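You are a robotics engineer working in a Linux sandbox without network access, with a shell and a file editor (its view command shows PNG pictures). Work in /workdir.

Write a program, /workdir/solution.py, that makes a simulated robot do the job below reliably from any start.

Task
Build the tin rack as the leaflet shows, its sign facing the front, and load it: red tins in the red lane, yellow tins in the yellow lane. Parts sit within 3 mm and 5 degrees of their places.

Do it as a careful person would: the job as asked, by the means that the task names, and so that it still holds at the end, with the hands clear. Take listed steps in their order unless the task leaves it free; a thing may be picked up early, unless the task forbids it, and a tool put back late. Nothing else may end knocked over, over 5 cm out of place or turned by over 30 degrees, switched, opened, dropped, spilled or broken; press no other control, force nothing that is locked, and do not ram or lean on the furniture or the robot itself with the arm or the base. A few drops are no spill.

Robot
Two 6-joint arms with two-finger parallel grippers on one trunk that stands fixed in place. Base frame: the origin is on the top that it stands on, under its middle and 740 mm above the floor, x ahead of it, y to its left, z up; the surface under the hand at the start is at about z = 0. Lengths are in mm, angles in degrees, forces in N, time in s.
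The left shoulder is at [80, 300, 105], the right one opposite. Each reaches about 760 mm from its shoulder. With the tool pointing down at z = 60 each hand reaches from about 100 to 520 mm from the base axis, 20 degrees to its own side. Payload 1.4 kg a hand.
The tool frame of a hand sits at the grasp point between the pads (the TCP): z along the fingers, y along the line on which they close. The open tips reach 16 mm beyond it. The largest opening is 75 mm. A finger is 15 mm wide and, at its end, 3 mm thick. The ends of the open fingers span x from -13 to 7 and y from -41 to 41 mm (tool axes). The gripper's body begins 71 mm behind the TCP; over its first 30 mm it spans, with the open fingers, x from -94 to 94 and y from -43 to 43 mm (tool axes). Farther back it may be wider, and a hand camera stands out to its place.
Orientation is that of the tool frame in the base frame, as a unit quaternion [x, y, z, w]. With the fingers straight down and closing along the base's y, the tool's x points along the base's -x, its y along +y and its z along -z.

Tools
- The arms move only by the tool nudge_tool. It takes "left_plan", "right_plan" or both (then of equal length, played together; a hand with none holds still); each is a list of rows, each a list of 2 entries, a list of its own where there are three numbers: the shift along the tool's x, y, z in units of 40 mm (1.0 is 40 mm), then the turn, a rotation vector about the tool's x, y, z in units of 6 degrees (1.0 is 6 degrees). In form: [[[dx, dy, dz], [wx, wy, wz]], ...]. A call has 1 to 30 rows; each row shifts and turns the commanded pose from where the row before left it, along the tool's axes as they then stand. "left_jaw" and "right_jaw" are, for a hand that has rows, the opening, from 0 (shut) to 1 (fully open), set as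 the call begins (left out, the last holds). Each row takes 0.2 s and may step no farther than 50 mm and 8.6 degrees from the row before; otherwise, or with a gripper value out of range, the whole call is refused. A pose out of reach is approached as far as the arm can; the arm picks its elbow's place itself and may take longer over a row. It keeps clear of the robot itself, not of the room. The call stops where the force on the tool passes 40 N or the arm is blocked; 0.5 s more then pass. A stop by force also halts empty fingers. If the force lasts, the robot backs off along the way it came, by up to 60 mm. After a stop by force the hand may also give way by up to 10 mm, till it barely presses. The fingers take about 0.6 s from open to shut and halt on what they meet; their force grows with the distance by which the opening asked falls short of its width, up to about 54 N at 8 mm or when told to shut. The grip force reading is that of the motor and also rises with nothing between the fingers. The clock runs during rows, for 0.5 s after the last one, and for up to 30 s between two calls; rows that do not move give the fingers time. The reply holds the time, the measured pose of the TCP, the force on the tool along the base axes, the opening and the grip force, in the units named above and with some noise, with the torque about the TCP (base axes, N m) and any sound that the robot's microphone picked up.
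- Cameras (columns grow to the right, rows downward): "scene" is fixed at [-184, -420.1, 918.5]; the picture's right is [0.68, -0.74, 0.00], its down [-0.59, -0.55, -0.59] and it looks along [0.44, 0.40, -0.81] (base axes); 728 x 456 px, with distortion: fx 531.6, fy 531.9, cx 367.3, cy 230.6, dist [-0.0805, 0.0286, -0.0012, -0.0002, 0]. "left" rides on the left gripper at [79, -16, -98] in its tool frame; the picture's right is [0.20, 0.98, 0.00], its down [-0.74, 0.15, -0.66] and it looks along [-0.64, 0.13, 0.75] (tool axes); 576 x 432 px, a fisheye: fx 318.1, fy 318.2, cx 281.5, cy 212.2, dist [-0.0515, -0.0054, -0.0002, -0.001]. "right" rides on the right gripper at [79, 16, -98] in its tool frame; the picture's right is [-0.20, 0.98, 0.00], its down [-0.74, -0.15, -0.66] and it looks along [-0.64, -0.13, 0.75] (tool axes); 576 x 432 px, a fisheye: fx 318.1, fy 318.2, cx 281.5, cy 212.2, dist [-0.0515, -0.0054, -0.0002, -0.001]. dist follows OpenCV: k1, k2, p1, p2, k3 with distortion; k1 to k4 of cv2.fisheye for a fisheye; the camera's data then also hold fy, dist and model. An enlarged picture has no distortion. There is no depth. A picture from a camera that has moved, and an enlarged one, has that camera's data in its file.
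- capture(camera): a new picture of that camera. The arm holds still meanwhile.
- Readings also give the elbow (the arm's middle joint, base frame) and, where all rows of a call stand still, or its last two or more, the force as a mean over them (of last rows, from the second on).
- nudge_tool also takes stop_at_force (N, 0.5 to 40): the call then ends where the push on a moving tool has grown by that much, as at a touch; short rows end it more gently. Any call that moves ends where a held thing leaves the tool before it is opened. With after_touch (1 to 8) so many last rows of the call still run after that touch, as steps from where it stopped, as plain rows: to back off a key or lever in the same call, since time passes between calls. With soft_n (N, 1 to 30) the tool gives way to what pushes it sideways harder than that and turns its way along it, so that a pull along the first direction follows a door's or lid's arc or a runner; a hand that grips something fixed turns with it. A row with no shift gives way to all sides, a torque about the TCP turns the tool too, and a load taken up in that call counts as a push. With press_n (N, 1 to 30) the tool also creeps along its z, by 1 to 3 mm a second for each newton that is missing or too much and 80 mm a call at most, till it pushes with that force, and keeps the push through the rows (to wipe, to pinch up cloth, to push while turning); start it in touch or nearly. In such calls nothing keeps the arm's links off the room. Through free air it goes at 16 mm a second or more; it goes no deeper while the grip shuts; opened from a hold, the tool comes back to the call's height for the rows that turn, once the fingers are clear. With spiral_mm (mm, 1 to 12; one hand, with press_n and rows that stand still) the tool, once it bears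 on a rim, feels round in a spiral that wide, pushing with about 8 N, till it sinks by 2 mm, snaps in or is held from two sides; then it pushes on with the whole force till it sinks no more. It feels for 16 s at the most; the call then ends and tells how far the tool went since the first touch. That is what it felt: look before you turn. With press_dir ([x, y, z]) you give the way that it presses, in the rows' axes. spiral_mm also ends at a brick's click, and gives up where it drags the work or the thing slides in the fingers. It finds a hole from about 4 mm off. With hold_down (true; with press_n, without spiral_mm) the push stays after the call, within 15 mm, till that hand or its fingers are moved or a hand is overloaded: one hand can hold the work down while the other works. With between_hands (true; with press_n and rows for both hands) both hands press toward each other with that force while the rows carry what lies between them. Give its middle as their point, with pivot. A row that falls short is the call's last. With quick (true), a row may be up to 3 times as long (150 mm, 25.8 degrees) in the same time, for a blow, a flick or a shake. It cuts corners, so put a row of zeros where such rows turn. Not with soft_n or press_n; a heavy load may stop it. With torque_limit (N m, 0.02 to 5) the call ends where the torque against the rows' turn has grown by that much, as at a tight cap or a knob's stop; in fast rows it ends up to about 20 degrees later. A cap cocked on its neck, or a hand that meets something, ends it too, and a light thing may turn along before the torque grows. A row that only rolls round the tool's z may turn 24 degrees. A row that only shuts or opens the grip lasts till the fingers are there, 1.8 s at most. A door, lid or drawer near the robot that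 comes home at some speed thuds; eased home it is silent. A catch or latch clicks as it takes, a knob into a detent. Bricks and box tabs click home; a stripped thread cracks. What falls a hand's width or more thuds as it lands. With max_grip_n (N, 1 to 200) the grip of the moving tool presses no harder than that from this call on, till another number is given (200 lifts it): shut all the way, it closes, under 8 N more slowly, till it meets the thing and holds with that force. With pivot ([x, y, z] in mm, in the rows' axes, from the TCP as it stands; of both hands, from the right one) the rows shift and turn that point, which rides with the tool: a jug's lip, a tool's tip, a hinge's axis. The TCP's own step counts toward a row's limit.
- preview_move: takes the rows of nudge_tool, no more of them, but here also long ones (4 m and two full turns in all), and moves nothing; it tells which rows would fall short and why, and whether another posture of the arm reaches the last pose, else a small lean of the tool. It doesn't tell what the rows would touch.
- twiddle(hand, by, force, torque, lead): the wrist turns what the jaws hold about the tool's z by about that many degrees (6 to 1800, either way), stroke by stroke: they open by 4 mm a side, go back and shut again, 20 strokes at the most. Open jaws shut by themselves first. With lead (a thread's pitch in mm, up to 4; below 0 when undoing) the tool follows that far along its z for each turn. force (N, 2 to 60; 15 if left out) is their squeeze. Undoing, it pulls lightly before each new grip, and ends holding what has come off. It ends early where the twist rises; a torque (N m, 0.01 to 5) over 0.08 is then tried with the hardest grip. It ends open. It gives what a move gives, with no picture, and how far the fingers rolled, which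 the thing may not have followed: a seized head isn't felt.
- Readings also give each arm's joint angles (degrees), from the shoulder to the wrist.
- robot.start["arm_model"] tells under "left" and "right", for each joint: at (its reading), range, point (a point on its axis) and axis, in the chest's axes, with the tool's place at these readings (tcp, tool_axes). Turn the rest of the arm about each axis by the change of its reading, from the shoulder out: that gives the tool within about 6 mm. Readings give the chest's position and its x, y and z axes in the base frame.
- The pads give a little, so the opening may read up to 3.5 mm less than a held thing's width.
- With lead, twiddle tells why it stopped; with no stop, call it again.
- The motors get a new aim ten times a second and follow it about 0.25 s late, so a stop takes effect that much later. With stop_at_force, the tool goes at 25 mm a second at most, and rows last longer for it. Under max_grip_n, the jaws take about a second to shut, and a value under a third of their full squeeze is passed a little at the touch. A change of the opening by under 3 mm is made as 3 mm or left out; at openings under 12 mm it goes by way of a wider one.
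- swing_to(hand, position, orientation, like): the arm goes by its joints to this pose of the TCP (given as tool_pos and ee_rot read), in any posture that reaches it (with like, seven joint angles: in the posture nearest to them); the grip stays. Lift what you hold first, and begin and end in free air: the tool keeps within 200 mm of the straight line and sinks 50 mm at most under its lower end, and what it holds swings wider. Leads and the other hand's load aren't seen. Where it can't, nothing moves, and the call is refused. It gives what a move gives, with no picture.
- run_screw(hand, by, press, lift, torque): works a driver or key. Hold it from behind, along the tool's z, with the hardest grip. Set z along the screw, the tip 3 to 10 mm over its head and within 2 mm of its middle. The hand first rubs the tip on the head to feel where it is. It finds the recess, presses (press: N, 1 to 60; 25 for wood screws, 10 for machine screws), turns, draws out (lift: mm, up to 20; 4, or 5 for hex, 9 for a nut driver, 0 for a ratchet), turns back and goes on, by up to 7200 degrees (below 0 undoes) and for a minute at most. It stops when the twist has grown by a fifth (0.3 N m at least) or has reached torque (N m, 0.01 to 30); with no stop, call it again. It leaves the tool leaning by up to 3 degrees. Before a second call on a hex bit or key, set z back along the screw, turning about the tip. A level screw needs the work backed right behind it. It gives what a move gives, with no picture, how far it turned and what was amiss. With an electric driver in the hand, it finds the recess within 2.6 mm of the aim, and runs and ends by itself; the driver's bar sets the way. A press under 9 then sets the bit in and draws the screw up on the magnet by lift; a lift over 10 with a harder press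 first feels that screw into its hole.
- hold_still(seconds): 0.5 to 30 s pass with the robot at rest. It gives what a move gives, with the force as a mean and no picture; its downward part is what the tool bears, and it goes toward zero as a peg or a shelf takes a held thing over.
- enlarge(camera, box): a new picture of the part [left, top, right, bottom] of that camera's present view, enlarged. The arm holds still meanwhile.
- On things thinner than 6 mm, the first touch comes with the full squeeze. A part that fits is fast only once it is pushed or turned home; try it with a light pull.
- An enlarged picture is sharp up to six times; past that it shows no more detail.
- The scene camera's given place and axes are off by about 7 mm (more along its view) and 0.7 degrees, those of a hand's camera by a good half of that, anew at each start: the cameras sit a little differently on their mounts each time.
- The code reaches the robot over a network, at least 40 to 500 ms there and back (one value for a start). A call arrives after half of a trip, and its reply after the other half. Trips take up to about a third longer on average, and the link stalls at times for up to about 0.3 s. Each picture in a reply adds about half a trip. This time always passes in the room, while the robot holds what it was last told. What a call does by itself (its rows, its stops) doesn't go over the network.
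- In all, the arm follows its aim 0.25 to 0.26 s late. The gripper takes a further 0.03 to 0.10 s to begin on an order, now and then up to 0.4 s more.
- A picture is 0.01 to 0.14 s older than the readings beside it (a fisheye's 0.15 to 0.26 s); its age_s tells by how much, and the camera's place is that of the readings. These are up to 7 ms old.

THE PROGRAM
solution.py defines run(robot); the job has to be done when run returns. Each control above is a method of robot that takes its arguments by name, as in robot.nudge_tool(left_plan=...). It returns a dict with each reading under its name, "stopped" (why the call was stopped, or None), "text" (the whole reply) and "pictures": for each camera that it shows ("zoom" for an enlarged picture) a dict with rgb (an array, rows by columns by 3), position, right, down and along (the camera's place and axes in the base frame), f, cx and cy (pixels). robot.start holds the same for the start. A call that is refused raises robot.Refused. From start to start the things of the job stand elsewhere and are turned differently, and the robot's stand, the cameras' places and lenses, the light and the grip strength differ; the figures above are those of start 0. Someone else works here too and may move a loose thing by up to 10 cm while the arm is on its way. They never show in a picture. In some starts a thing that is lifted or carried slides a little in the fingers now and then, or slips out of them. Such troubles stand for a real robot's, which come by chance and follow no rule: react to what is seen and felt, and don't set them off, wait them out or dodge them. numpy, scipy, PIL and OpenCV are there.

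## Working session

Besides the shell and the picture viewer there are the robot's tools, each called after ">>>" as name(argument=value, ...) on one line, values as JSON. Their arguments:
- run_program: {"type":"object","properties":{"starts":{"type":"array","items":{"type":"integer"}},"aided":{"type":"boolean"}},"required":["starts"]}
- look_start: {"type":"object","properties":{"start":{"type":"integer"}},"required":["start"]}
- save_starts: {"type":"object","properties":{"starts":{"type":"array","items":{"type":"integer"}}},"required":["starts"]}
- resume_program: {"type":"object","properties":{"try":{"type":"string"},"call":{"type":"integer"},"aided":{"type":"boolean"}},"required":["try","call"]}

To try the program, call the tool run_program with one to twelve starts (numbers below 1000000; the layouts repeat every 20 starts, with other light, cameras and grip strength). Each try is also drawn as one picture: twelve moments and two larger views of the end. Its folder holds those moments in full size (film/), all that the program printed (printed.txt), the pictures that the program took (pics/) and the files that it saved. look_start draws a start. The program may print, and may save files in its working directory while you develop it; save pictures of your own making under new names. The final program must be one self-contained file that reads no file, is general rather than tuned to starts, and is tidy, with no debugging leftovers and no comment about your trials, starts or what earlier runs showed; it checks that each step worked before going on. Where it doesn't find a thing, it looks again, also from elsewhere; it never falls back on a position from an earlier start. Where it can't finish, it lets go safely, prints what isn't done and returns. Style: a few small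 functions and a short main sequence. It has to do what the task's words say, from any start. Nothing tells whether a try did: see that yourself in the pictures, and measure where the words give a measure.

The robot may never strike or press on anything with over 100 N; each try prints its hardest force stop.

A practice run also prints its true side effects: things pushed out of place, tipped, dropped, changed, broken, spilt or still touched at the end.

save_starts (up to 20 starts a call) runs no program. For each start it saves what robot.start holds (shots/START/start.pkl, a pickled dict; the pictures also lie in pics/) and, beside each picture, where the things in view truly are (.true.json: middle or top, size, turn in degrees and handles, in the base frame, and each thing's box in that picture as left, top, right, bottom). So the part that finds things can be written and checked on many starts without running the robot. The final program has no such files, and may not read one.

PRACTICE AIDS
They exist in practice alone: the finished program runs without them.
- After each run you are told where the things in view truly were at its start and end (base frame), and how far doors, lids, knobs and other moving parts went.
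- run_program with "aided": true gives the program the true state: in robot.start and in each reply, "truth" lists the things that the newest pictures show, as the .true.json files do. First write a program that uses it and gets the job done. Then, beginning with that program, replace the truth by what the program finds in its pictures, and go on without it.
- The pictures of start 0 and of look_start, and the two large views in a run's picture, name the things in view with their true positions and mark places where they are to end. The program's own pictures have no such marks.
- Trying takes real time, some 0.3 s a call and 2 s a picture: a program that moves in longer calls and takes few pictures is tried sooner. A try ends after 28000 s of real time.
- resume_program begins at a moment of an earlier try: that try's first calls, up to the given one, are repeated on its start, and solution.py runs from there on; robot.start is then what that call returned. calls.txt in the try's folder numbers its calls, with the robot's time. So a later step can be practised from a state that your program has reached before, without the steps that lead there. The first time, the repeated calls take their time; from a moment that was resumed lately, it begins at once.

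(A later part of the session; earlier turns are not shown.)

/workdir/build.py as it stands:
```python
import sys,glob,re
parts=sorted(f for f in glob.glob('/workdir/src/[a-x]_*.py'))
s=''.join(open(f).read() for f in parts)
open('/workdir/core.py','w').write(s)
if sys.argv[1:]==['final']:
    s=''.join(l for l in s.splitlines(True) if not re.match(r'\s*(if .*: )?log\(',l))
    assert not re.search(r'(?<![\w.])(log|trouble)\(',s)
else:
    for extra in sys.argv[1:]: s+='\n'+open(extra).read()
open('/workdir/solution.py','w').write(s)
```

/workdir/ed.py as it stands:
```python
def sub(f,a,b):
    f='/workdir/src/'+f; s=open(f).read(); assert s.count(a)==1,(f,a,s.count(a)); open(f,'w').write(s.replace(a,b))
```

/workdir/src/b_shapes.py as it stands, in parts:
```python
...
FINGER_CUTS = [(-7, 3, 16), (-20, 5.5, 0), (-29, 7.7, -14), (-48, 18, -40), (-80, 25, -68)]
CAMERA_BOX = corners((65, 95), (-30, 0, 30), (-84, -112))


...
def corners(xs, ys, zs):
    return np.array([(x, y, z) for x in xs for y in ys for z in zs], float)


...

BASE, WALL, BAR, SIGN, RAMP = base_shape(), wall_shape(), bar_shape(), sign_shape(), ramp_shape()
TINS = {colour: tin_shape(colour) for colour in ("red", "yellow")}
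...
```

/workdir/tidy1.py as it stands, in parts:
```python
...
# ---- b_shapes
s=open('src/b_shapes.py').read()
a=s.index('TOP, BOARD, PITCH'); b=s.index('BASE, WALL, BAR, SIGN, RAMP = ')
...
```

```bash
cd /workdir && python3 - <<'E'
from ed import sub
sub('b_shapes.py','CAMERA_BOX = corners((65, 95), (-30, 0, 30), (-84, -112))\n','')
sub('b_shapes.py','BASE, WALL, BAR, SIGN, RAMP = ','CAMERA_BOX = corners((65, 95), (-30, 0, 30), (-84, -112))\nBASE, WALL, BAR, SIGN, RAMP = ')
E
python3 build.py final && python3 lint.py && bash dryall.sh | grep -v "^The rack" | cut -c1-150; python3 - <<'E'
import re
s=open('/workdir/solution.py').read()
print(re.findall(r'\n{4,}.{0,40}',s)); print(re.findall(r'[^\n]\n\n?(?:def|class) \w+',s)[:20])
E
```

```text
unused global run
long refine_pose 27
1737 lines; >120: 0 >130: 0
    MISHAP ramp the base can't be found
15 ok sim 583 calls 247 pics 135 cpu 59
0 ok sim 580 calls 240 pics 137 cpu 25
1 ok sim 554 calls 235 pics 137 cpu 23
2 ok sim 534 calls 225 pics 132 cpu 22
3 ok sim 561 calls 236 pics 135 cpu 24
4 ok sim 573 calls 237 pics 140 cpu 24
5 ok sim 611 calls 251 pics 141 cpu 27
6 ok sim 542 calls 228 pics 133 cpu 25
    MISHAP ramp the base can't be found
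7 ok sim 689 calls 286 pics 149 cpu 61
8 ok sim 561 calls 236 pics 137 cpu 25
9 ok sim 603 calls 249 pics 142 cpu 26
10 ok sim 568 calls 237 pics 140 cpu 27
    MISHAP ramp the base can't be found
11 ok sim 620 calls 263 pics 138 cpu 83
12 ok sim 562 calls 239 pics 137 cpu 24
13 ok sim 575 calls 239 pics 143 cpu 26
14 ok sim 663 calls 272 pics 153 cpu 33
16 ok sim 532 calls 225 pics 132 cpu 25
17 ok sim 538 calls 226 pics 133 cpu 26
18 ok sim 556 calls 237 pics 136 cpu 25
19 ok sim 554 calls 235 pics 136 cpu 21
[]
[')\ndef hand_shape', 's\n\nclass World']
```

```bash
cd /workdir && cp solution.py final_v9.py && cp -r src src_v9
```

```text
(no output)
```

>>> run_program(starts=[101,102,103,104,105,106,107,108,109,111,112,113])

```text
start 101: the program ran to its end; ended at 756 s after 524 calls; force stops 0; side effects: none; picture: runs/047_start101/film.png
truly, at the start (base frame, mm): tin rack base middle [353.0, 121.0, 11.0], turned -81.0 degrees; lane wall middle [332.0, 523.0, 51.0], turned -96.0 degrees; lane wall middle [327.0, 477.0, 51.0], turned -96.0 degrees; lane wall middle [322.0, 432.0, 51.0], turned -96.0 degrees; cross bar middle [318.0, 386.0, 27.0], turned -6.0 degrees; cross bar middle [313.0, 340.0, 27.0], turned -6.0 degrees; lane ramp middle [341.0, -285.0, 25.0], turned -89.0 degrees; lane ramp middle [331.0, -379.0, 24.0], turned 126.0 degrees; tomato paste tin middle [251.0, -104.0, 36.0], turned -90.0 degrees; tomato paste tin middle [339.0, -104.0, 36.0], turned -90.0 degrees; tomato paste tin middle [427.0, -103.0, 36.0], turned -90.0 degrees; chilli paste tin middle [252.0, -204.0, 36.0], turned -90.0 degrees; chilli paste tin middle [340.0, -204.0, 36.0], turned -90.0 degrees; chilli paste tin middle [428.0, -203.0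, 36.0], turned -91.0 degrees; rack sign middle [308.0, 294.0, 27.0], turned -6.0 degrees; tin board middle [340.0, -217.0, 9.0], turned -89.0 degrees
truly, at the end (base frame, mm): tin rack base middle [353.0, 122.0, 11.0], turned -81.0 degrees; lane wall middle [375.0, 43.0, 54.0], turned -81.0 degrees; lane wall middle [362.0, 123.0, 54.0], turned -81.0 degrees; lane wall middle [349.0, 202.0, 54.0], turned -81.0 degrees; cross bar middle [453.0, 137.0, 85.0], turned -81.0 degrees; cross bar middle [271.0, 108.0, 61.0], turned -81.0 degrees; lane ramp middle [353.0, 162.0, 31.0], turned -81.0 degrees; lane ramp middle [366.0, 83.0, 31.0], turned -81.0 degrees; tomato paste tin middle [398.0, 167.0, 70.0], turned 9.0 degrees; tomato paste tin middle [346.0, 159.0, 65.0], turned 9.0 degrees; tomato paste tin middle [294.0, 150.0, 59.0], turned 9.0 degrees; chilli paste tin middle [410.0, 92.0, 70.0], turned 9.0 degrees; chilli paste tin middle [358.0, 82.0, 65.0], turned 9.0 degrees; chilli paste tin middle [306.0, 74.0, 59.0], turned 9.0 degrees; rack sign middle [243.0, 103.0, 29.0], turned -81.0 degrees; tin board middle [340.0, -217.0, 9.0], turned -89.0 degrees
The rack is built and loaded.

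start 102: the program ran to its end; ended at 755 s after 522 calls; force stops 0; side effects: none; picture: runs/047_start102/film.png
truly, at the start (base frame, mm): tin rack base middle [304.0, 98.0, 11.0], turned -103.0 degrees; lane wall middle [350.0, 523.0, 51.0], turned -90.0 degrees; lane wall middle [349.0, 477.0, 51.0], turned -90.0 degrees; lane wall middle [349.0, 431.0, 51.0], turned -90.0 degrees; cross bar middle [349.0, 385.0, 27.0], turned 0.0 degrees; cross bar middle [348.0, 339.0, 27.0], turned 0.0 degrees; lane ramp middle [342.0, -280.0, 25.0], turned -92.0 degrees; lane ramp middle [356.0, -366.0, 25.0], turned -92.0 degrees; tomato paste tin middle [260.0, -97.0, 36.0], turned -96.0 degrees; tomato paste tin middle [348.0, -99.0, 36.0], turned -96.0 degrees; tomato paste tin middle [436.0, -102.0, 36.0], turned -96.0 degrees; chilli paste tin middle [257.0, -196.0, 36.0], turned -96.0 degrees; chilli paste tin middle [345.0, -199.0, 36.0], turned -96.0 degrees; chilli paste tin middle [433.0, -202.0, 36.0], turned -96.0 degrees; rack sign middle [348.0, 293.0, 27.0], turned 0.0 degrees; tin board middle [344.0, -212.0, 9.0], turned -92.0 degrees
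truly, at the end (base frame, mm): tin rack base middle [304.0, 98.0, 11.0], turned -103.0 degrees; lane wall middle [296.0, 17.0, 54.0], turned -102.0 degrees; lane wall middle [314.0, 96.0, 54.0], turned -102.0 degrees; lane wall middle [331.0, 173.0, 54.0], turned -103.0 degrees; cross bar middle [404.0, 75.0, 85.0], turned 77.0 degrees; cross bar middle [223.0, 115.0, 61.0], turned -103.0 degrees; lane ramp middle [320.0, 135.0, 31.0], turned -103.0 degrees; lane ramp middle [302.0, 57.0, 31.0], turned -103.0 degrees; tomato paste tin middle [364.0, 126.0, 70.0], turned -13.0 degrees; tomato paste tin middle [313.0, 137.0, 65.0], turned -12.0 degrees; tomato paste tin middle [261.0, 148.0, 59.0], turned -12.0 degrees; chilli paste tin middle [347.0, 49.0, 70.0], turned -13.0 degrees; chilli paste tin middle [295.0, 59.0, 65.0], turned -13.0 degrees; chilli paste tin middle [244.0, 71.0, 59.0], turned -12.0 degrees; rack sign middle [196.0, 122.0, 29.0], turned -103.0 degrees; tin board middle [344.0, -212.0, 9.0], turned -92.0 degrees
The rack is built and loaded.

start 103: the program ran to its end; ended at 753 s after 573 calls; force stops 0; side effects: none; picture: runs/047_start103/film.png
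truly, at the start (base frame, mm): tin rack base middle [318.0, 132.0, 11.0], turned -85.0 degrees; lane wall middle [333.0, 517.0, 51.0], turned -88.0 degrees; lane wall middle [335.0, 471.0, 51.0], turned -88.0 degrees; lane wall middle [337.0, 425.0, 51.0], turned -88.0 degrees; cross bar middle [339.0, 379.0, 27.0], turned 2.0 degrees; cross bar middle [341.0, 333.0, 27.0], turned 2.0 degrees; lane ramp middle [556.0, -334.0, 16.0], turned 80.0 degrees; lane ramp middle [287.0, -364.0, 23.0], turned -10.0 degrees; tomato paste tin middle [239.0, -76.0, 36.0], turned -83.0 degrees; tomato paste tin middle [327.0, -73.0, 36.0], turned -83.0 degrees; tomato paste tin middle [415.0, -69.0, 36.0], turned -83.0 degrees; chilli paste tin middle [243.0, -176.0, 36.0], turned -83.0 degrees; chilli paste tin middle [331.0, -173.0, 36.0], turned -83.0 degrees; chilli paste tin middle [419.0, -169.0, 36.0], turned -83.0 degrees; rack sign middle [343.0, 287.0, 27.0], turned 2.0 degrees; plywood parts board middle [338.0, 402.0, 15.0], turned -88.0 degrees
truly, at the end (base frame, mm): tin rack base middle [318.0, 132.0, 11.0], turned -85.0 degrees; lane wall middle [335.0, 53.0, 54.0], turned -85.0 degrees; lane wall middle [328.0, 133.0, 54.0], turned -85.0 degrees; lane wall middle [320.0, 212.0, 54.0], turned -85.0 degrees; cross bar middle [420.0, 141.0, 85.0], turned 95.0 degrees; cross bar middle [236.0, 124.0, 61.0], turned -85.0 degrees; lane ramp middle [328.0, 92.0, 31.0], turned -85.0 degrees; lane ramp middle [321.0, 172.0, 31.0], turned -85.0 degrees; tomato paste tin middle [366.0, 175.0, 70.0], turned 5.0 degrees; tomato paste tin middle [314.0, 171.0, 65.0], turned 5.0 degrees; tomato paste tin middle [261.0, 166.0, 59.0], turned 5.0 degrees; chilli paste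 tin middle [373.0, 99.0, 70.0], turned 5.0 degrees; chilli paste tin middle [321.0, 93.0, 65.0], turned 5.0 degrees; chilli paste tin middle [269.0, 88.0, 59.0], turned 5.0 degrees; rack sign middle [206.0, 123.0, 29.0], turned -85.0 degrees; plywood parts board middle [338.0, 402.0, 15.0], turned -87.0 degrees
The rack is built and loaded.

start 104: the program ran to its end; ended at 731 s after 528 calls; force stops 0; side effects: none; picture: runs/047_start104/film.png
truly, at the start (base frame, mm): tin rack base middle [323.0, 27.0, 11.0], turned -91.0 degrees; lane wall middle [282.0, 420.0, 51.0], turned -86.0 degrees; lane wall middle [285.0, 374.0, 51.0], turned -86.0 degrees; lane wall middle [288.0, 328.0, 51.0], turned -86.0 degrees; cross bar middle [291.0, 282.0, 27.0], turned 4.0 degrees; cross bar middle [294.0, 236.0, 27.0], turned 4.0 degrees; lane ramp middle [310.0, -344.0, 25.0], turned -96.0 degrees; lane ramp middle [263.0, -445.0, 23.0], turned 128.0 degrees; tomato paste tin middle [241.0, -155.0, 36.0], turned -95.0 degrees; tomato paste tin middle [329.0, -164.0, 36.0], turned -95.0 degrees; tomato paste tin middle [416.0, -173.0, 36.0], turned -95.0 degrees; chilli paste tin middle [231.0, -254.0, 36.0], turned -95.0 degrees; chilli paste tin middle [319.0, -263.0, 36.0], turned -95.0 degrees; chilli paste tin middle [406.0, -272.0, 36.0], turned -96.0 degrees; rack sign middle [297.0, 190.0, 27.0], turned 4.0 degrees; tin board middle [317.0, -276.0, 9.0], turned -96.0 degrees
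truly, at the end (base frame, mm): tin rack base middle [323.0, 27.0, 11.0], turned -91.0 degrees; lane wall middle [331.0, -53.0, 54.0], turned -91.0 degrees; lane wall middle [332.0, 27.0, 54.0], turned -91.0 degrees; lane wall middle [333.0, 107.0, 54.0], turned -91.0 degrees; cross bar middle [424.0, 26.0, 85.0], turned -91.0 degrees; cross bar middle [240.0, 28.0, 61.0], turned -91.0 degrees; lane ramp middle [330.0, 67.0, 31.0], turned -91.0 degrees; lane ramp middle [329.0, -13.0, 31.0], turned -91.0 degrees; tomato paste tin middle [375.0, 68.0, 70.0], turned -1.0 degrees; tomato paste tin middle [322.0, 68.0, 65.0], turned -1.0 degrees; tomato paste tin middle [270.0, 67.0, 59.0], turned -1.0 degrees; chilli paste tin middle [374.0, -11.0, 70.0], turned -1.0 degrees; chilli paste tin middle [321.0, -11.0, 65.0], turned -1.0 degrees; chilli paste tin middle [269.0, -10.0, 59.0], turned -1.0 degrees; rack sign middle [210.0, 29.0, 29.0], turned -91.0 degrees; tin board middle [317.0, -276.0, 9.0], turned -96.0 degrees
The rack is built and loaded.

start 105: the program ran to its end; ended at 771 s after 549 calls; force stops 0; side effects: none; picture: runs/047_start105/film.png
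truly, at the start (base frame, mm): tin rack base middle [307.0, 81.0, 11.0], turned -84.0 degrees; lane wall middle [345.0, 475.0, 51.0], turned -90.0 degrees; lane wall middle [345.0, 429.0, 51.0], turned -90.0 degrees; lane wall middle [345.0, 383.0, 51.0], turned -90.0 degrees; cross bar middle [345.0, 337.0, 27.0], turned 0.0 degrees; cross bar middle [345.0, 291.0, 27.0], turned 0.0 degrees; lane ramp middle [291.0, -429.0, 16.0], turned 90.0 degrees; lane ramp middle [484.0, -329.0, 25.0], turned 115.0 degrees; tomato paste tin middle [257.0, -107.0, 36.0], turned -103.0 degrees; tomato paste tin middle [345.0, -107.0, 36.0], turned -103.0 degrees; tomato paste tin middle [433.0, -107.0, 36.0], turned -103.0 degrees; chilli paste tin middle [257.0, -207.0, 36.0], turned -103.0 degrees; chilli paste tin middle [345.0, -207.0, 36.0], turned -103.0 degrees; chilli paste tin middle [433.0, -207.0, 36.0], turned -103.0 degrees; rack sign middle [345.0, 245.0, 27.0], turned 0.0 degrees; plywood parts board middle [345.0, 360.0, 15.0], turned -90.0 degrees
truly, at the end (base frame, mm): tin rack base middle [307.0, 81.0, 11.0], turned -84.0 degrees; lane wall middle [324.0, 2.0, 54.0], turned -84.0 degrees; lane wall middle [316.0, 82.0, 54.0], turned -84.0 degrees; lane wall middle [308.0, 161.0, 54.0], turned -84.0 degrees; cross bar middle [408.0, 92.0, 85.0], turned -84.0 degrees; cross bar middle [224.0, 72.0, 61.0], turned -84.0 degrees; lane ramp middle [308.0, 122.0, 31.0], turned -84.0 degrees; lane ramp middle [317.0, 42.0, 31.0], turned -84.0 degrees; tomato paste tin middle [354.0, 126.0, 70.0], turned 6.0 degrees; tomato paste tin middle [302.0, 121.0, 65.0], turned 6.0 degrees; tomato paste tin middle [249.0, 115.0, 59.0], turned 6.0 degrees; chilli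 paste tin middle [362.0, 49.0, 70.0], turned 6.0 degrees; chilli paste tin middle [310.0, 43.0, 65.0], turned 6.0 degrees; chilli paste tin middle [257.0, 37.0, 59.0], turned 6.0 degrees; rack sign middle [195.0, 70.0, 29.0], turned -84.0 degrees; plywood parts board middle [345.0, 360.0, 15.0], turned -90.0 degrees
The rack is built and loaded.

start 106: the program ran to its end; ended at 835 s after 580 calls; force stops 0; side effects: none; picture: runs/047_start106/film.png
truly, at the start (base frame, mm): tin rack base middle [270.0, 90.0, 11.0], turned -97.0 degrees; lane wall middle [295.0, 475.0, 51.0], turned -90.0 degrees; lane wall middle [295.0, 429.0, 51.0], turned -90.0 degrees; lane wall middle [295.0, 383.0, 51.0], turned -90.0 degrees; cross bar middle [295.0, 337.0, 27.0], turned 0.0 degrees; cross bar middle [295.0, 291.0, 27.0], turned 0.0 degrees; lane ramp middle [280.0, -305.0, 25.0], turned -88.0 degrees; lane ramp middle [384.0, -416.0, 22.0], turned -41.0 degrees; tomato paste tin middle [187.0, -127.0, 36.0], turned -101.0 degrees; tomato paste tin middle [275.0, -124.0, 36.0], turned -101.0 degrees; tomato paste tin middle [363.0, -122.0, 36.0], turned -101.0 degrees; chilli paste tin middle [190.0, -227.0, 36.0], turned -101.0 degrees; chilli paste tin middle [278.0, -224.0, 36.0], turned -101.0 degrees; chilli paste tin middle [366.0, -222.0, 36.0], turned -102.0 degrees; rack sign middle [295.0, 245.0, 27.0], turned 0.0 degrees; plywood parts board middle [295.0, 360.0, 15.0], turned -90.0 degrees
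truly, at the end (base frame, mm): tin rack base middle [270.0, 90.0, 11.0], turned -97.0 degrees; lane wall middle [269.0, 10.0, 54.0], turned -97.0 degrees; lane wall middle [279.0, 89.0, 54.0], turned -98.0 degrees; lane wall middle [290.0, 168.0, 54.0], turned -97.0 degrees; cross bar middle [371.0, 77.0, 85.0], turned -98.0 degrees; cross bar middle [188.0, 101.0, 61.0], turned -97.0 degrees; lane ramp middle [282.0, 128.0, 31.0], turned -98.0 degrees; lane ramp middle [271.0, 49.0, 31.0], turned -98.0 degrees; tomato paste tin middle [327.0, 124.0, 70.0], turned -7.0 degrees; tomato paste tin middle [274.0, 129.0, 65.0], turned -7.0 degrees; tomato paste tin middle [222.0, 136.0, 59.0], turned -7.0 degrees; chilli paste tin middle [316.0, 45.0, 70.0], turned -8.0 degrees; chilli paste tin middle [264.0, 52.0, 65.0], turned -8.0 degrees; chilli paste tin middle [212.0, 57.0, 59.0], turned -8.0 degrees; rack sign middle [159.0, 105.0, 29.0], turned -97.0 degrees; plywood parts board middle [295.0, 360.0, 15.0], turned -90.0 degrees
The rack is built and loaded.

start 107: the program ran to its end; ended at 901 s after 583 calls; force stops 0; side effects: none; picture: runs/047_start107/film.png
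truly, at the start (base frame, mm): tin rack base middle [339.0, 28.0, 11.0], turned 104.0 degrees; lane wall middle [307.0, 433.0, 51.0], turned -91.0 degrees; lane wall middle [307.0, 387.0, 51.0], turned -91.0 degrees; lane wall middle [306.0, 341.0, 51.0], turned -91.0 degrees; cross bar middle [305.0, 295.0, 27.0], turned -1.0 degrees; cross bar middle [304.0, 249.0, 27.0], turned -1.0 degrees; lane ramp middle [381.0, -493.0, 16.0], turned 59.0 degrees; lane ramp middle [348.0, -356.0, 25.0], turned 97.0 degrees; tomato paste tin middle [257.0, -157.0, 36.0], turned -89.0 degrees; tomato paste tin middle [345.0, -157.0, 36.0], turned -90.0 degrees; tomato paste tin middle [433.0, -157.0, 36.0], turned -90.0 degrees; chilli paste tin middle [257.0, -257.0, 36.0], turned -89.0 degrees; chilli paste tin middle [345.0, -257.0, 36.0], turned -89.0 degrees; chilli paste tin middle [433.0, -257.0, 36.0], turned -90.0 degrees; rack sign middle [303.0, 203.0, 27.0], turned -1.0 degrees; tin board middle [345.0, -270.0, 9.0], turned -90.0 degrees
truly, at the end (base frame, mm): tin rack base middle [286.0, 19.0, 11.0], turned -78.0 degrees; lane wall middle [313.0, -58.0, 54.0], turned -78.0 degrees; lane wall middle [296.0, 21.0, 54.0], turned -78.0 degrees; lane wall middle [279.0, 99.0, 54.0], turned -78.0 degrees; cross bar middle [386.0, 40.0, 85.0], turned -78.0 degrees; cross bar middle [205.0, 1.0, 61.0], turned -78.0 degrees; lane ramp middle [301.0, -19.0, 31.0], turned -78.0 degrees; lane ramp middle [285.0, 59.0, 31.0], turned -78.0 degrees; tomato paste tin middle [329.0, 71.0, 70.0], turned 12.0 degrees; tomato paste tin middle [277.0, 58.0, 65.0], turned 12.0 degrees; tomato paste tin middle [226.0, 47.0, 59.0], turned 12.0 degrees; chilli paste tin middle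 [345.0, -8.0, 70.0], turned 12.0 degrees; chilli paste tin middle [294.0, -19.0, 65.0], turned 12.0 degrees; chilli paste tin middle [243.0, -33.0, 59.0], turned 12.0 degrees; rack sign middle [174.0, 2.0, 39.0], turned -79.0 degrees; tin board middle [345.0, -270.0, 9.0], turned -90.0 degrees
The rack is built and loaded.

start 108: the program ran to its end; ended at 760 s after 533 calls; force stops 0; side effects: none; picture: runs/047_start108/film.png
truly, at the start (base frame, mm): tin rack base middle [284.0, 118.0, 11.0], turned -84.0 degrees; lane wall middle [292.0, 523.0, 51.0], turned -88.0 degrees; lane wall middle [293.0, 477.0, 51.0], turned -88.0 degrees; lane wall middle [295.0, 431.0, 51.0], turned -88.0 degrees; cross bar middle [296.0, 385.0, 27.0], turned 2.0 degrees; cross bar middle [298.0, 339.0, 27.0], turned 2.0 degrees; lane ramp middle [551.0, -302.0, 16.0], turned 11.0 degrees; lane ramp middle [267.0, -355.0, 22.0], turned 47.0 degrees; tomato paste tin middle [188.0, -63.0, 36.0], turned -84.0 degrees; tomato paste tin middle [276.0, -60.0, 36.0], turned -85.0 degrees; tomato paste tin middle [364.0, -56.0, 36.0], turned -85.0 degrees; chilli paste tin middle [192.0, -163.0, 36.0], turned -84.0 degrees; chilli paste tin middle [280.0, -160.0, 36.0], turned -84.0 degrees; chilli paste tin middle [368.0, -156.0, 36.0], turned -85.0 degrees; rack sign middle [299.0, 293.0, 27.0], turned 2.0 degrees; plywood parts board middle [296.0, 408.0, 15.0], turned -88.0 degrees
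truly, at the end (base frame, mm): tin rack base middle [284.0, 118.0, 11.0], turned -84.0 degrees; lane wall middle [302.0, 39.0, 54.0], turned -84.0 degrees; lane wall middle [293.0, 119.0, 54.0], turned -84.0 degrees; lane wall middle [285.0, 198.0, 54.0], turned -84.0 degrees; cross bar middle [385.0, 128.0, 85.0], turned -84.0 degrees; cross bar middle [202.0, 109.0, 61.0], turned -84.0 degrees; lane ramp middle [294.0, 79.0, 31.0], turned -84.0 degrees; lane ramp middle [286.0, 159.0, 31.0], turned -84.0 degrees; tomato paste tin middle [332.0, 164.0, 70.0], turned 6.0 degrees; tomato paste tin middle [279.0, 156.0, 65.0], turned 6.0 degrees; tomato paste tin middle [227.0, 151.0, 59.0], turned 6.0 degrees; chilli paste tin middle [340.0, 85.0, 70.0], turned 6.0 degrees; chilli paste tin middle [287.0, 79.0, 65.0], turned 6.0 degrees; chilli paste tin middle [235.0, 74.0, 59.0], turned 6.0 degrees; rack sign middle [173.0, 106.0, 29.0], turned -84.0 degrees; plywood parts board middle [296.0, 408.0, 15.0], turned -88.0 degrees
The rack is built and loaded.

start 109: the program ran to its end; ended at 857 s after 646 calls; force stops 0; side effects: none; picture: runs/047_start109/film.png
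truly, at the start (base frame, mm): tin rack base middle [338.0, 67.0, 11.0], turned -95.0 degrees; lane wall middle [340.0, 483.0, 51.0], turned -91.0 degrees; lane wall middle [339.0, 437.0, 51.0], turned -91.0 degrees; lane wall middle [339.0, 391.0, 51.0], turned -91.0 degrees; cross bar middle [338.0, 345.0, 27.0], turned -1.0 degrees; cross bar middle [337.0, 299.0, 27.0], turned -1.0 degrees; lane ramp middle [356.0, -312.0, 25.0], turned 88.0 degrees; lane ramp middle [538.0, -351.0, 21.0], turned 84.0 degrees; tomato paste tin middle [241.0, -102.0, 36.0], turned -103.0 degrees; tomato paste tin middle [329.0, -102.0, 36.0], turned -103.0 degrees; tomato paste tin middle [417.0, -103.0, 36.0], turned -103.0 degrees; chilli paste tin middle [241.0, -202.0, 36.0], turned -103.0 degrees; chilli paste tin middle [329.0, -202.0, 36.0], turned -103.0 degrees; chilli paste tin middle [417.0, -203.0, 36.0], turned -104.0 degrees; rack sign middle [337.0, 253.0, 27.0], turned -1.0 degrees; plywood parts board middle [338.0, 368.0, 15.0], turned -91.0 degrees
truly, at the end (base frame, mm): tin rack base middle [338.0, 67.0, 11.0], turned -95.0 degrees; lane wall middle [340.0, -14.0, 54.0], turned -95.0 degrees; lane wall middle [347.0, 66.0, 54.0], turned -95.0 degrees; lane wall middle [354.0, 145.0, 54.0], turned -95.0 degrees; cross bar middle [439.0, 58.0, 85.0], turned -95.0 degrees; cross bar middle [255.0, 74.0, 61.0], turned -95.0 degrees; lane ramp middle [348.0, 105.0, 31.0], turned -95.0 degrees; lane ramp middle [341.0, 26.0, 31.0], turned -95.0 degrees; tomato paste tin middle [393.0, 103.0, 70.0], turned -5.0 degrees; tomato paste tin middle [341.0, 106.0, 65.0], turned -5.0 degrees; tomato paste tin middle [288.0, 110.0, 59.0], turned -5.0 degrees;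 chilli paste tin middle [386.0, 25.0, 70.0], turned -5.0 degrees; chilli paste tin middle [334.0, 29.0, 65.0], turned -5.0 degrees; chilli paste tin middle [281.0, 33.0, 59.0], turned -5.0 degrees; rack sign middle [226.0, 77.0, 29.0], turned -95.0 degrees; plywood parts board middle [338.0, 369.0, 15.0], turned -91.0 degrees
The rack is built and loaded.

start 111: the program ran to its end; ended at 3207 s after 757 calls; force stops 0; side effects: none; picture: runs/047_start111/film.png
truly, at the start (base frame, mm): tin rack base middle [366.0, 44.0, 11.0], turned 91.0 degrees; lane wall middle [299.0, 431.0, 51.0], turned -91.0 degrees; lane wall middle [299.0, 385.0, 51.0], turned -91.0 degrees; lane wall middle [298.0, 339.0, 51.0], turned -91.0 degrees; cross bar middle [298.0, 293.0, 27.0], turned -1.0 degrees; cross bar middle [297.0, 247.0, 27.0], turned -1.0 degrees; lane ramp middle [157.0, -111.0, 16.0], turned -13.0 degrees; lane ramp middle [324.0, -382.0, 25.0], turned -83.0 degrees; tomato paste tin middle [254.0, -194.0, 36.0], turned -92.0 degrees; tomato paste tin middle [342.0, -198.0, 36.0], turned -92.0 degrees; tomato paste tin middle [430.0, -201.0, 36.0], turned -92.0 degrees; chilli paste tin middle [250.0, -294.0, 36.0], turned -92.0 degrees; chilli paste tin middle [338.0, -298.0, 36.0], turned -92.0 degrees; chilli paste tin middle [426.0, -301.0, 36.0], turned -92.0 degrees; rack sign middle [296.0, 201.0, 27.0], turned -1.0 degrees; tin board middle [337.0, -311.0, 9.0], turned -92.0 degrees
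truly, at the end (base frame, mm): tin rack base middle [357.0, -10.0, 11.0], turned -74.0 degrees; lane wall middle [299.0, 431.0, 51.0], turned -91.0 degrees; lane wall middle [299.0, 385.0, 51.0], turned -91.0 degrees; lane wall middle [298.0, 339.0, 51.0], turned -91.0 degrees; cross bar middle [298.0, 293.0, 27.0], turned -1.0 degrees; cross bar middle [297.0, 247.0, 27.0], turned -1.0 degrees; lane ramp middle [190.0, -119.0, 17.0], turned -21.0 degrees; lane ramp middle [353.0, 30.0, 31.0], turned -74.0 degrees; tomato paste tin middle [254.0, -194.0, 36.0], turned -93.0 degrees; tomato paste tin middle [342.0, -198.0, 36.0], turned -94.0 degrees; tomato paste tin middle [430.0, -201.0, 36.0], turned -93.0 degrees; chilli paste tin middle [250.0, -294.0, 36.0], turned -93.0 degrees; chilli paste tin middle [338.0, -298.0, 36.0], turned -95.0 degrees; chilli paste tin middle [426.0, -301.0, 36.0], turned -97.0 degrees; rack sign middle [296.0, 201.0, 27.0], turned -1.0 degrees; tin board middle [337.0, -311.0, 9.0], turned -92.0 degrees
Stopped because the ramp can't be found. Not done: ramp, wall, wall, wall, cross bar, cross bar, sign, red tin, red tin, red tin, yellow tin, yellow tin, yellow tin, the last check.

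start 112: the program ran to its end; ended at 921 s after 557 calls; force stops 0; side effects: none; picture: runs/047_start112/film.png
truly, at the start (base frame, mm): tin rack base middle [295.0, 117.0, 11.0], turned -94.0 degrees; lane wall middle [275.0, 528.0, 51.0], turned -84.0 degrees; lane wall middle [280.0, 482.0, 51.0], turned -84.0 degrees; lane wall middle [285.0, 436.0, 51.0], turned -84.0 degrees; cross bar middle [290.0, 390.0, 27.0], turned 6.0 degrees; cross bar middle [295.0, 345.0, 27.0], turned 6.0 degrees; lane ramp middle [540.0, -306.0, 16.0], turned 107.0 degrees; lane ramp middle [270.0, -385.0, 16.0], turned 70.0 degrees; tomato paste tin middle [189.0, -49.0, 36.0], turned -91.0 degrees; tomato paste tin middle [277.0, -51.0, 36.0], turned -91.0 degrees; tomato paste tin middle [365.0, -54.0, 36.0], turned -92.0 degrees; chilli paste tin middle [187.0, -149.0, 36.0], turned -91.0 degrees; chilli paste tin middle [275.0, -151.0, 36.0], turned -91.0 degrees; chilli paste tin middle [363.0, -154.0, 36.0], turned -92.0 degrees; rack sign middle [300.0, 299.0, 27.0], turned 6.0 degrees; plywood parts board middle [287.0, 413.0, 15.0], turned -84.0 degrees
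truly, at the end (base frame, mm): tin rack base middle [295.0, 117.0, 11.0], turned -94.0 degrees; lane wall middle [299.0, 36.0, 54.0], turned -94.0 degrees; lane wall middle [305.0, 116.0, 54.0], turned -94.0 degrees; lane wall middle [310.0, 196.0, 54.0], turned -94.0 degrees; cross bar middle [397.0, 110.0, 85.0], turned -94.0 degrees; cross bar middle [212.0, 122.0, 61.0], turned -94.0 degrees; lane ramp middle [299.0, 77.0, 31.0], turned -94.0 degrees; lane ramp middle [304.0, 157.0, 31.0], turned -94.0 degrees; tomato paste tin middle [350.0, 153.0, 70.0], turned -4.0 degrees; tomato paste tin middle [297.0, 157.0, 65.0], turned -4.0 degrees; tomato paste tin middle [245.0, 159.0, 59.0], turned -4.0 degrees; chilli paste tin middle [345.0, 75.0, 70.0], turned -4.0 degrees; chilli paste tin middle [292.0, 77.0, 65.0], turned -4.0 degrees; chilli paste tin middle [239.0, 81.0, 59.0], turned -4.0 degrees; rack sign middle [184.0, 124.0, 29.0], turned -94.0 degrees; plywood parts board middle [287.0, 413.0, 15.0], turned -84.0 degrees
The rack is built and loaded.

start 113: the program ran to its end; ended at 879 s after 531 calls; force stops 0; side effects: none; picture: runs/047_start113/film.png
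truly, at the start (base frame, mm): tin rack base middle [269.0, 31.0, 11.0], turned -87.0 degrees; lane wall middle [297.0, 422.0, 51.0], turned -94.0 degrees; lane wall middle [294.0, 376.0, 51.0], turned -94.0 degrees; lane wall middle [291.0, 331.0, 51.0], turned -94.0 degrees; cross bar middle [288.0, 285.0, 27.0], turned -4.0 degrees; cross bar middle [285.0, 239.0, 27.0], turned -4.0 degrees; lane ramp middle [298.0, -335.0, 25.0], turned -91.0 degrees; lane ramp middle [234.0, -488.0, 16.0], turned -108.0 degrees; tomato paste tin middle [213.0, -153.0, 36.0], turned -92.0 degrees; tomato paste tin middle [301.0, -154.0, 36.0], turned -92.0 degrees; tomato paste tin middle [389.0, -156.0, 36.0], turned -92.0 degrees; chilli paste tin middle [211.0, -253.0, 36.0], turned -92.0 degrees; chilli paste tin middle [299.0, -254.0, 36.0], turned -91.0 degrees; chilli paste tin middle [387.0, -256.0, 36.0], turned -92.0 degrees; rack sign middle [282.0, 193.0, 27.0], turned -4.0 degrees; tin board middle [299.0, -267.0, 9.0], turned -91.0 degrees
truly, at the end (base frame, mm): tin rack base middle [269.0, 31.0, 11.0], turned -87.0 degrees; lane wall middle [283.0, -49.0, 54.0], turned -87.0 degrees; lane wall middle [278.0, 31.0, 54.0], turned -87.0 degrees; lane wall middle [274.0, 111.0, 54.0], turned -87.0 degrees; cross bar middle [370.0, 36.0, 85.0], turned -87.0 degrees; cross bar middle [186.0, 26.0, 61.0], turned -87.0 degrees; lane ramp middle [273.0, 71.0, 31.0], turned -87.0 degrees; lane ramp middle [277.0, -9.0, 31.0], turned -87.0 degrees; tomato paste tin middle [318.0, 75.0, 70.0], turned 3.0 degrees; tomato paste tin middle [266.0, 70.0, 65.0], turned 3.0 degrees; tomato paste tin middle [213.0, 66.0, 59.0], turned 3.0 degrees; chilli paste tin middle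 [323.0, -4.0, 70.0], turned 3.0 degrees; chilli paste tin middle [270.0, -8.0, 65.0], turned 3.0 degrees; chilli paste tin middle [218.0, -13.0, 59.0], turned 3.0 degrees; rack sign middle [158.0, 25.0, 29.0], turned -87.0 degrees; tin board middle [299.0, -267.0, 9.0], turned -91.0 degrees
The rack is built and loaded.
```

```bash
cd /workdir; ls runs | tail -30; wc -l src/*.py
```

```text
041_start90
042_start90
043_start74
044_start74
044_start90
045_start74
046_start100
046_start110
046_start114
046_start117
046_start92
046_start93
046_start94
046_start95
046_start96
046_start97
046_start98
046_start99
047_start101
047_start102
047_start103
047_start104
047_start105
047_start106
047_start107
047_start108
047_start109
047_start111
047_start112
047_start113
  120 src/a_geom.py
  191 src/b_shapes.py
  219 src/c_vision.py
  120 src/d_world.py
  196 src/e_arm.py
  128 src/f_plan.py
  181 src/g_look.py
  335 src/h_grip.py
  266 src/i_job.py
 1756 total
```

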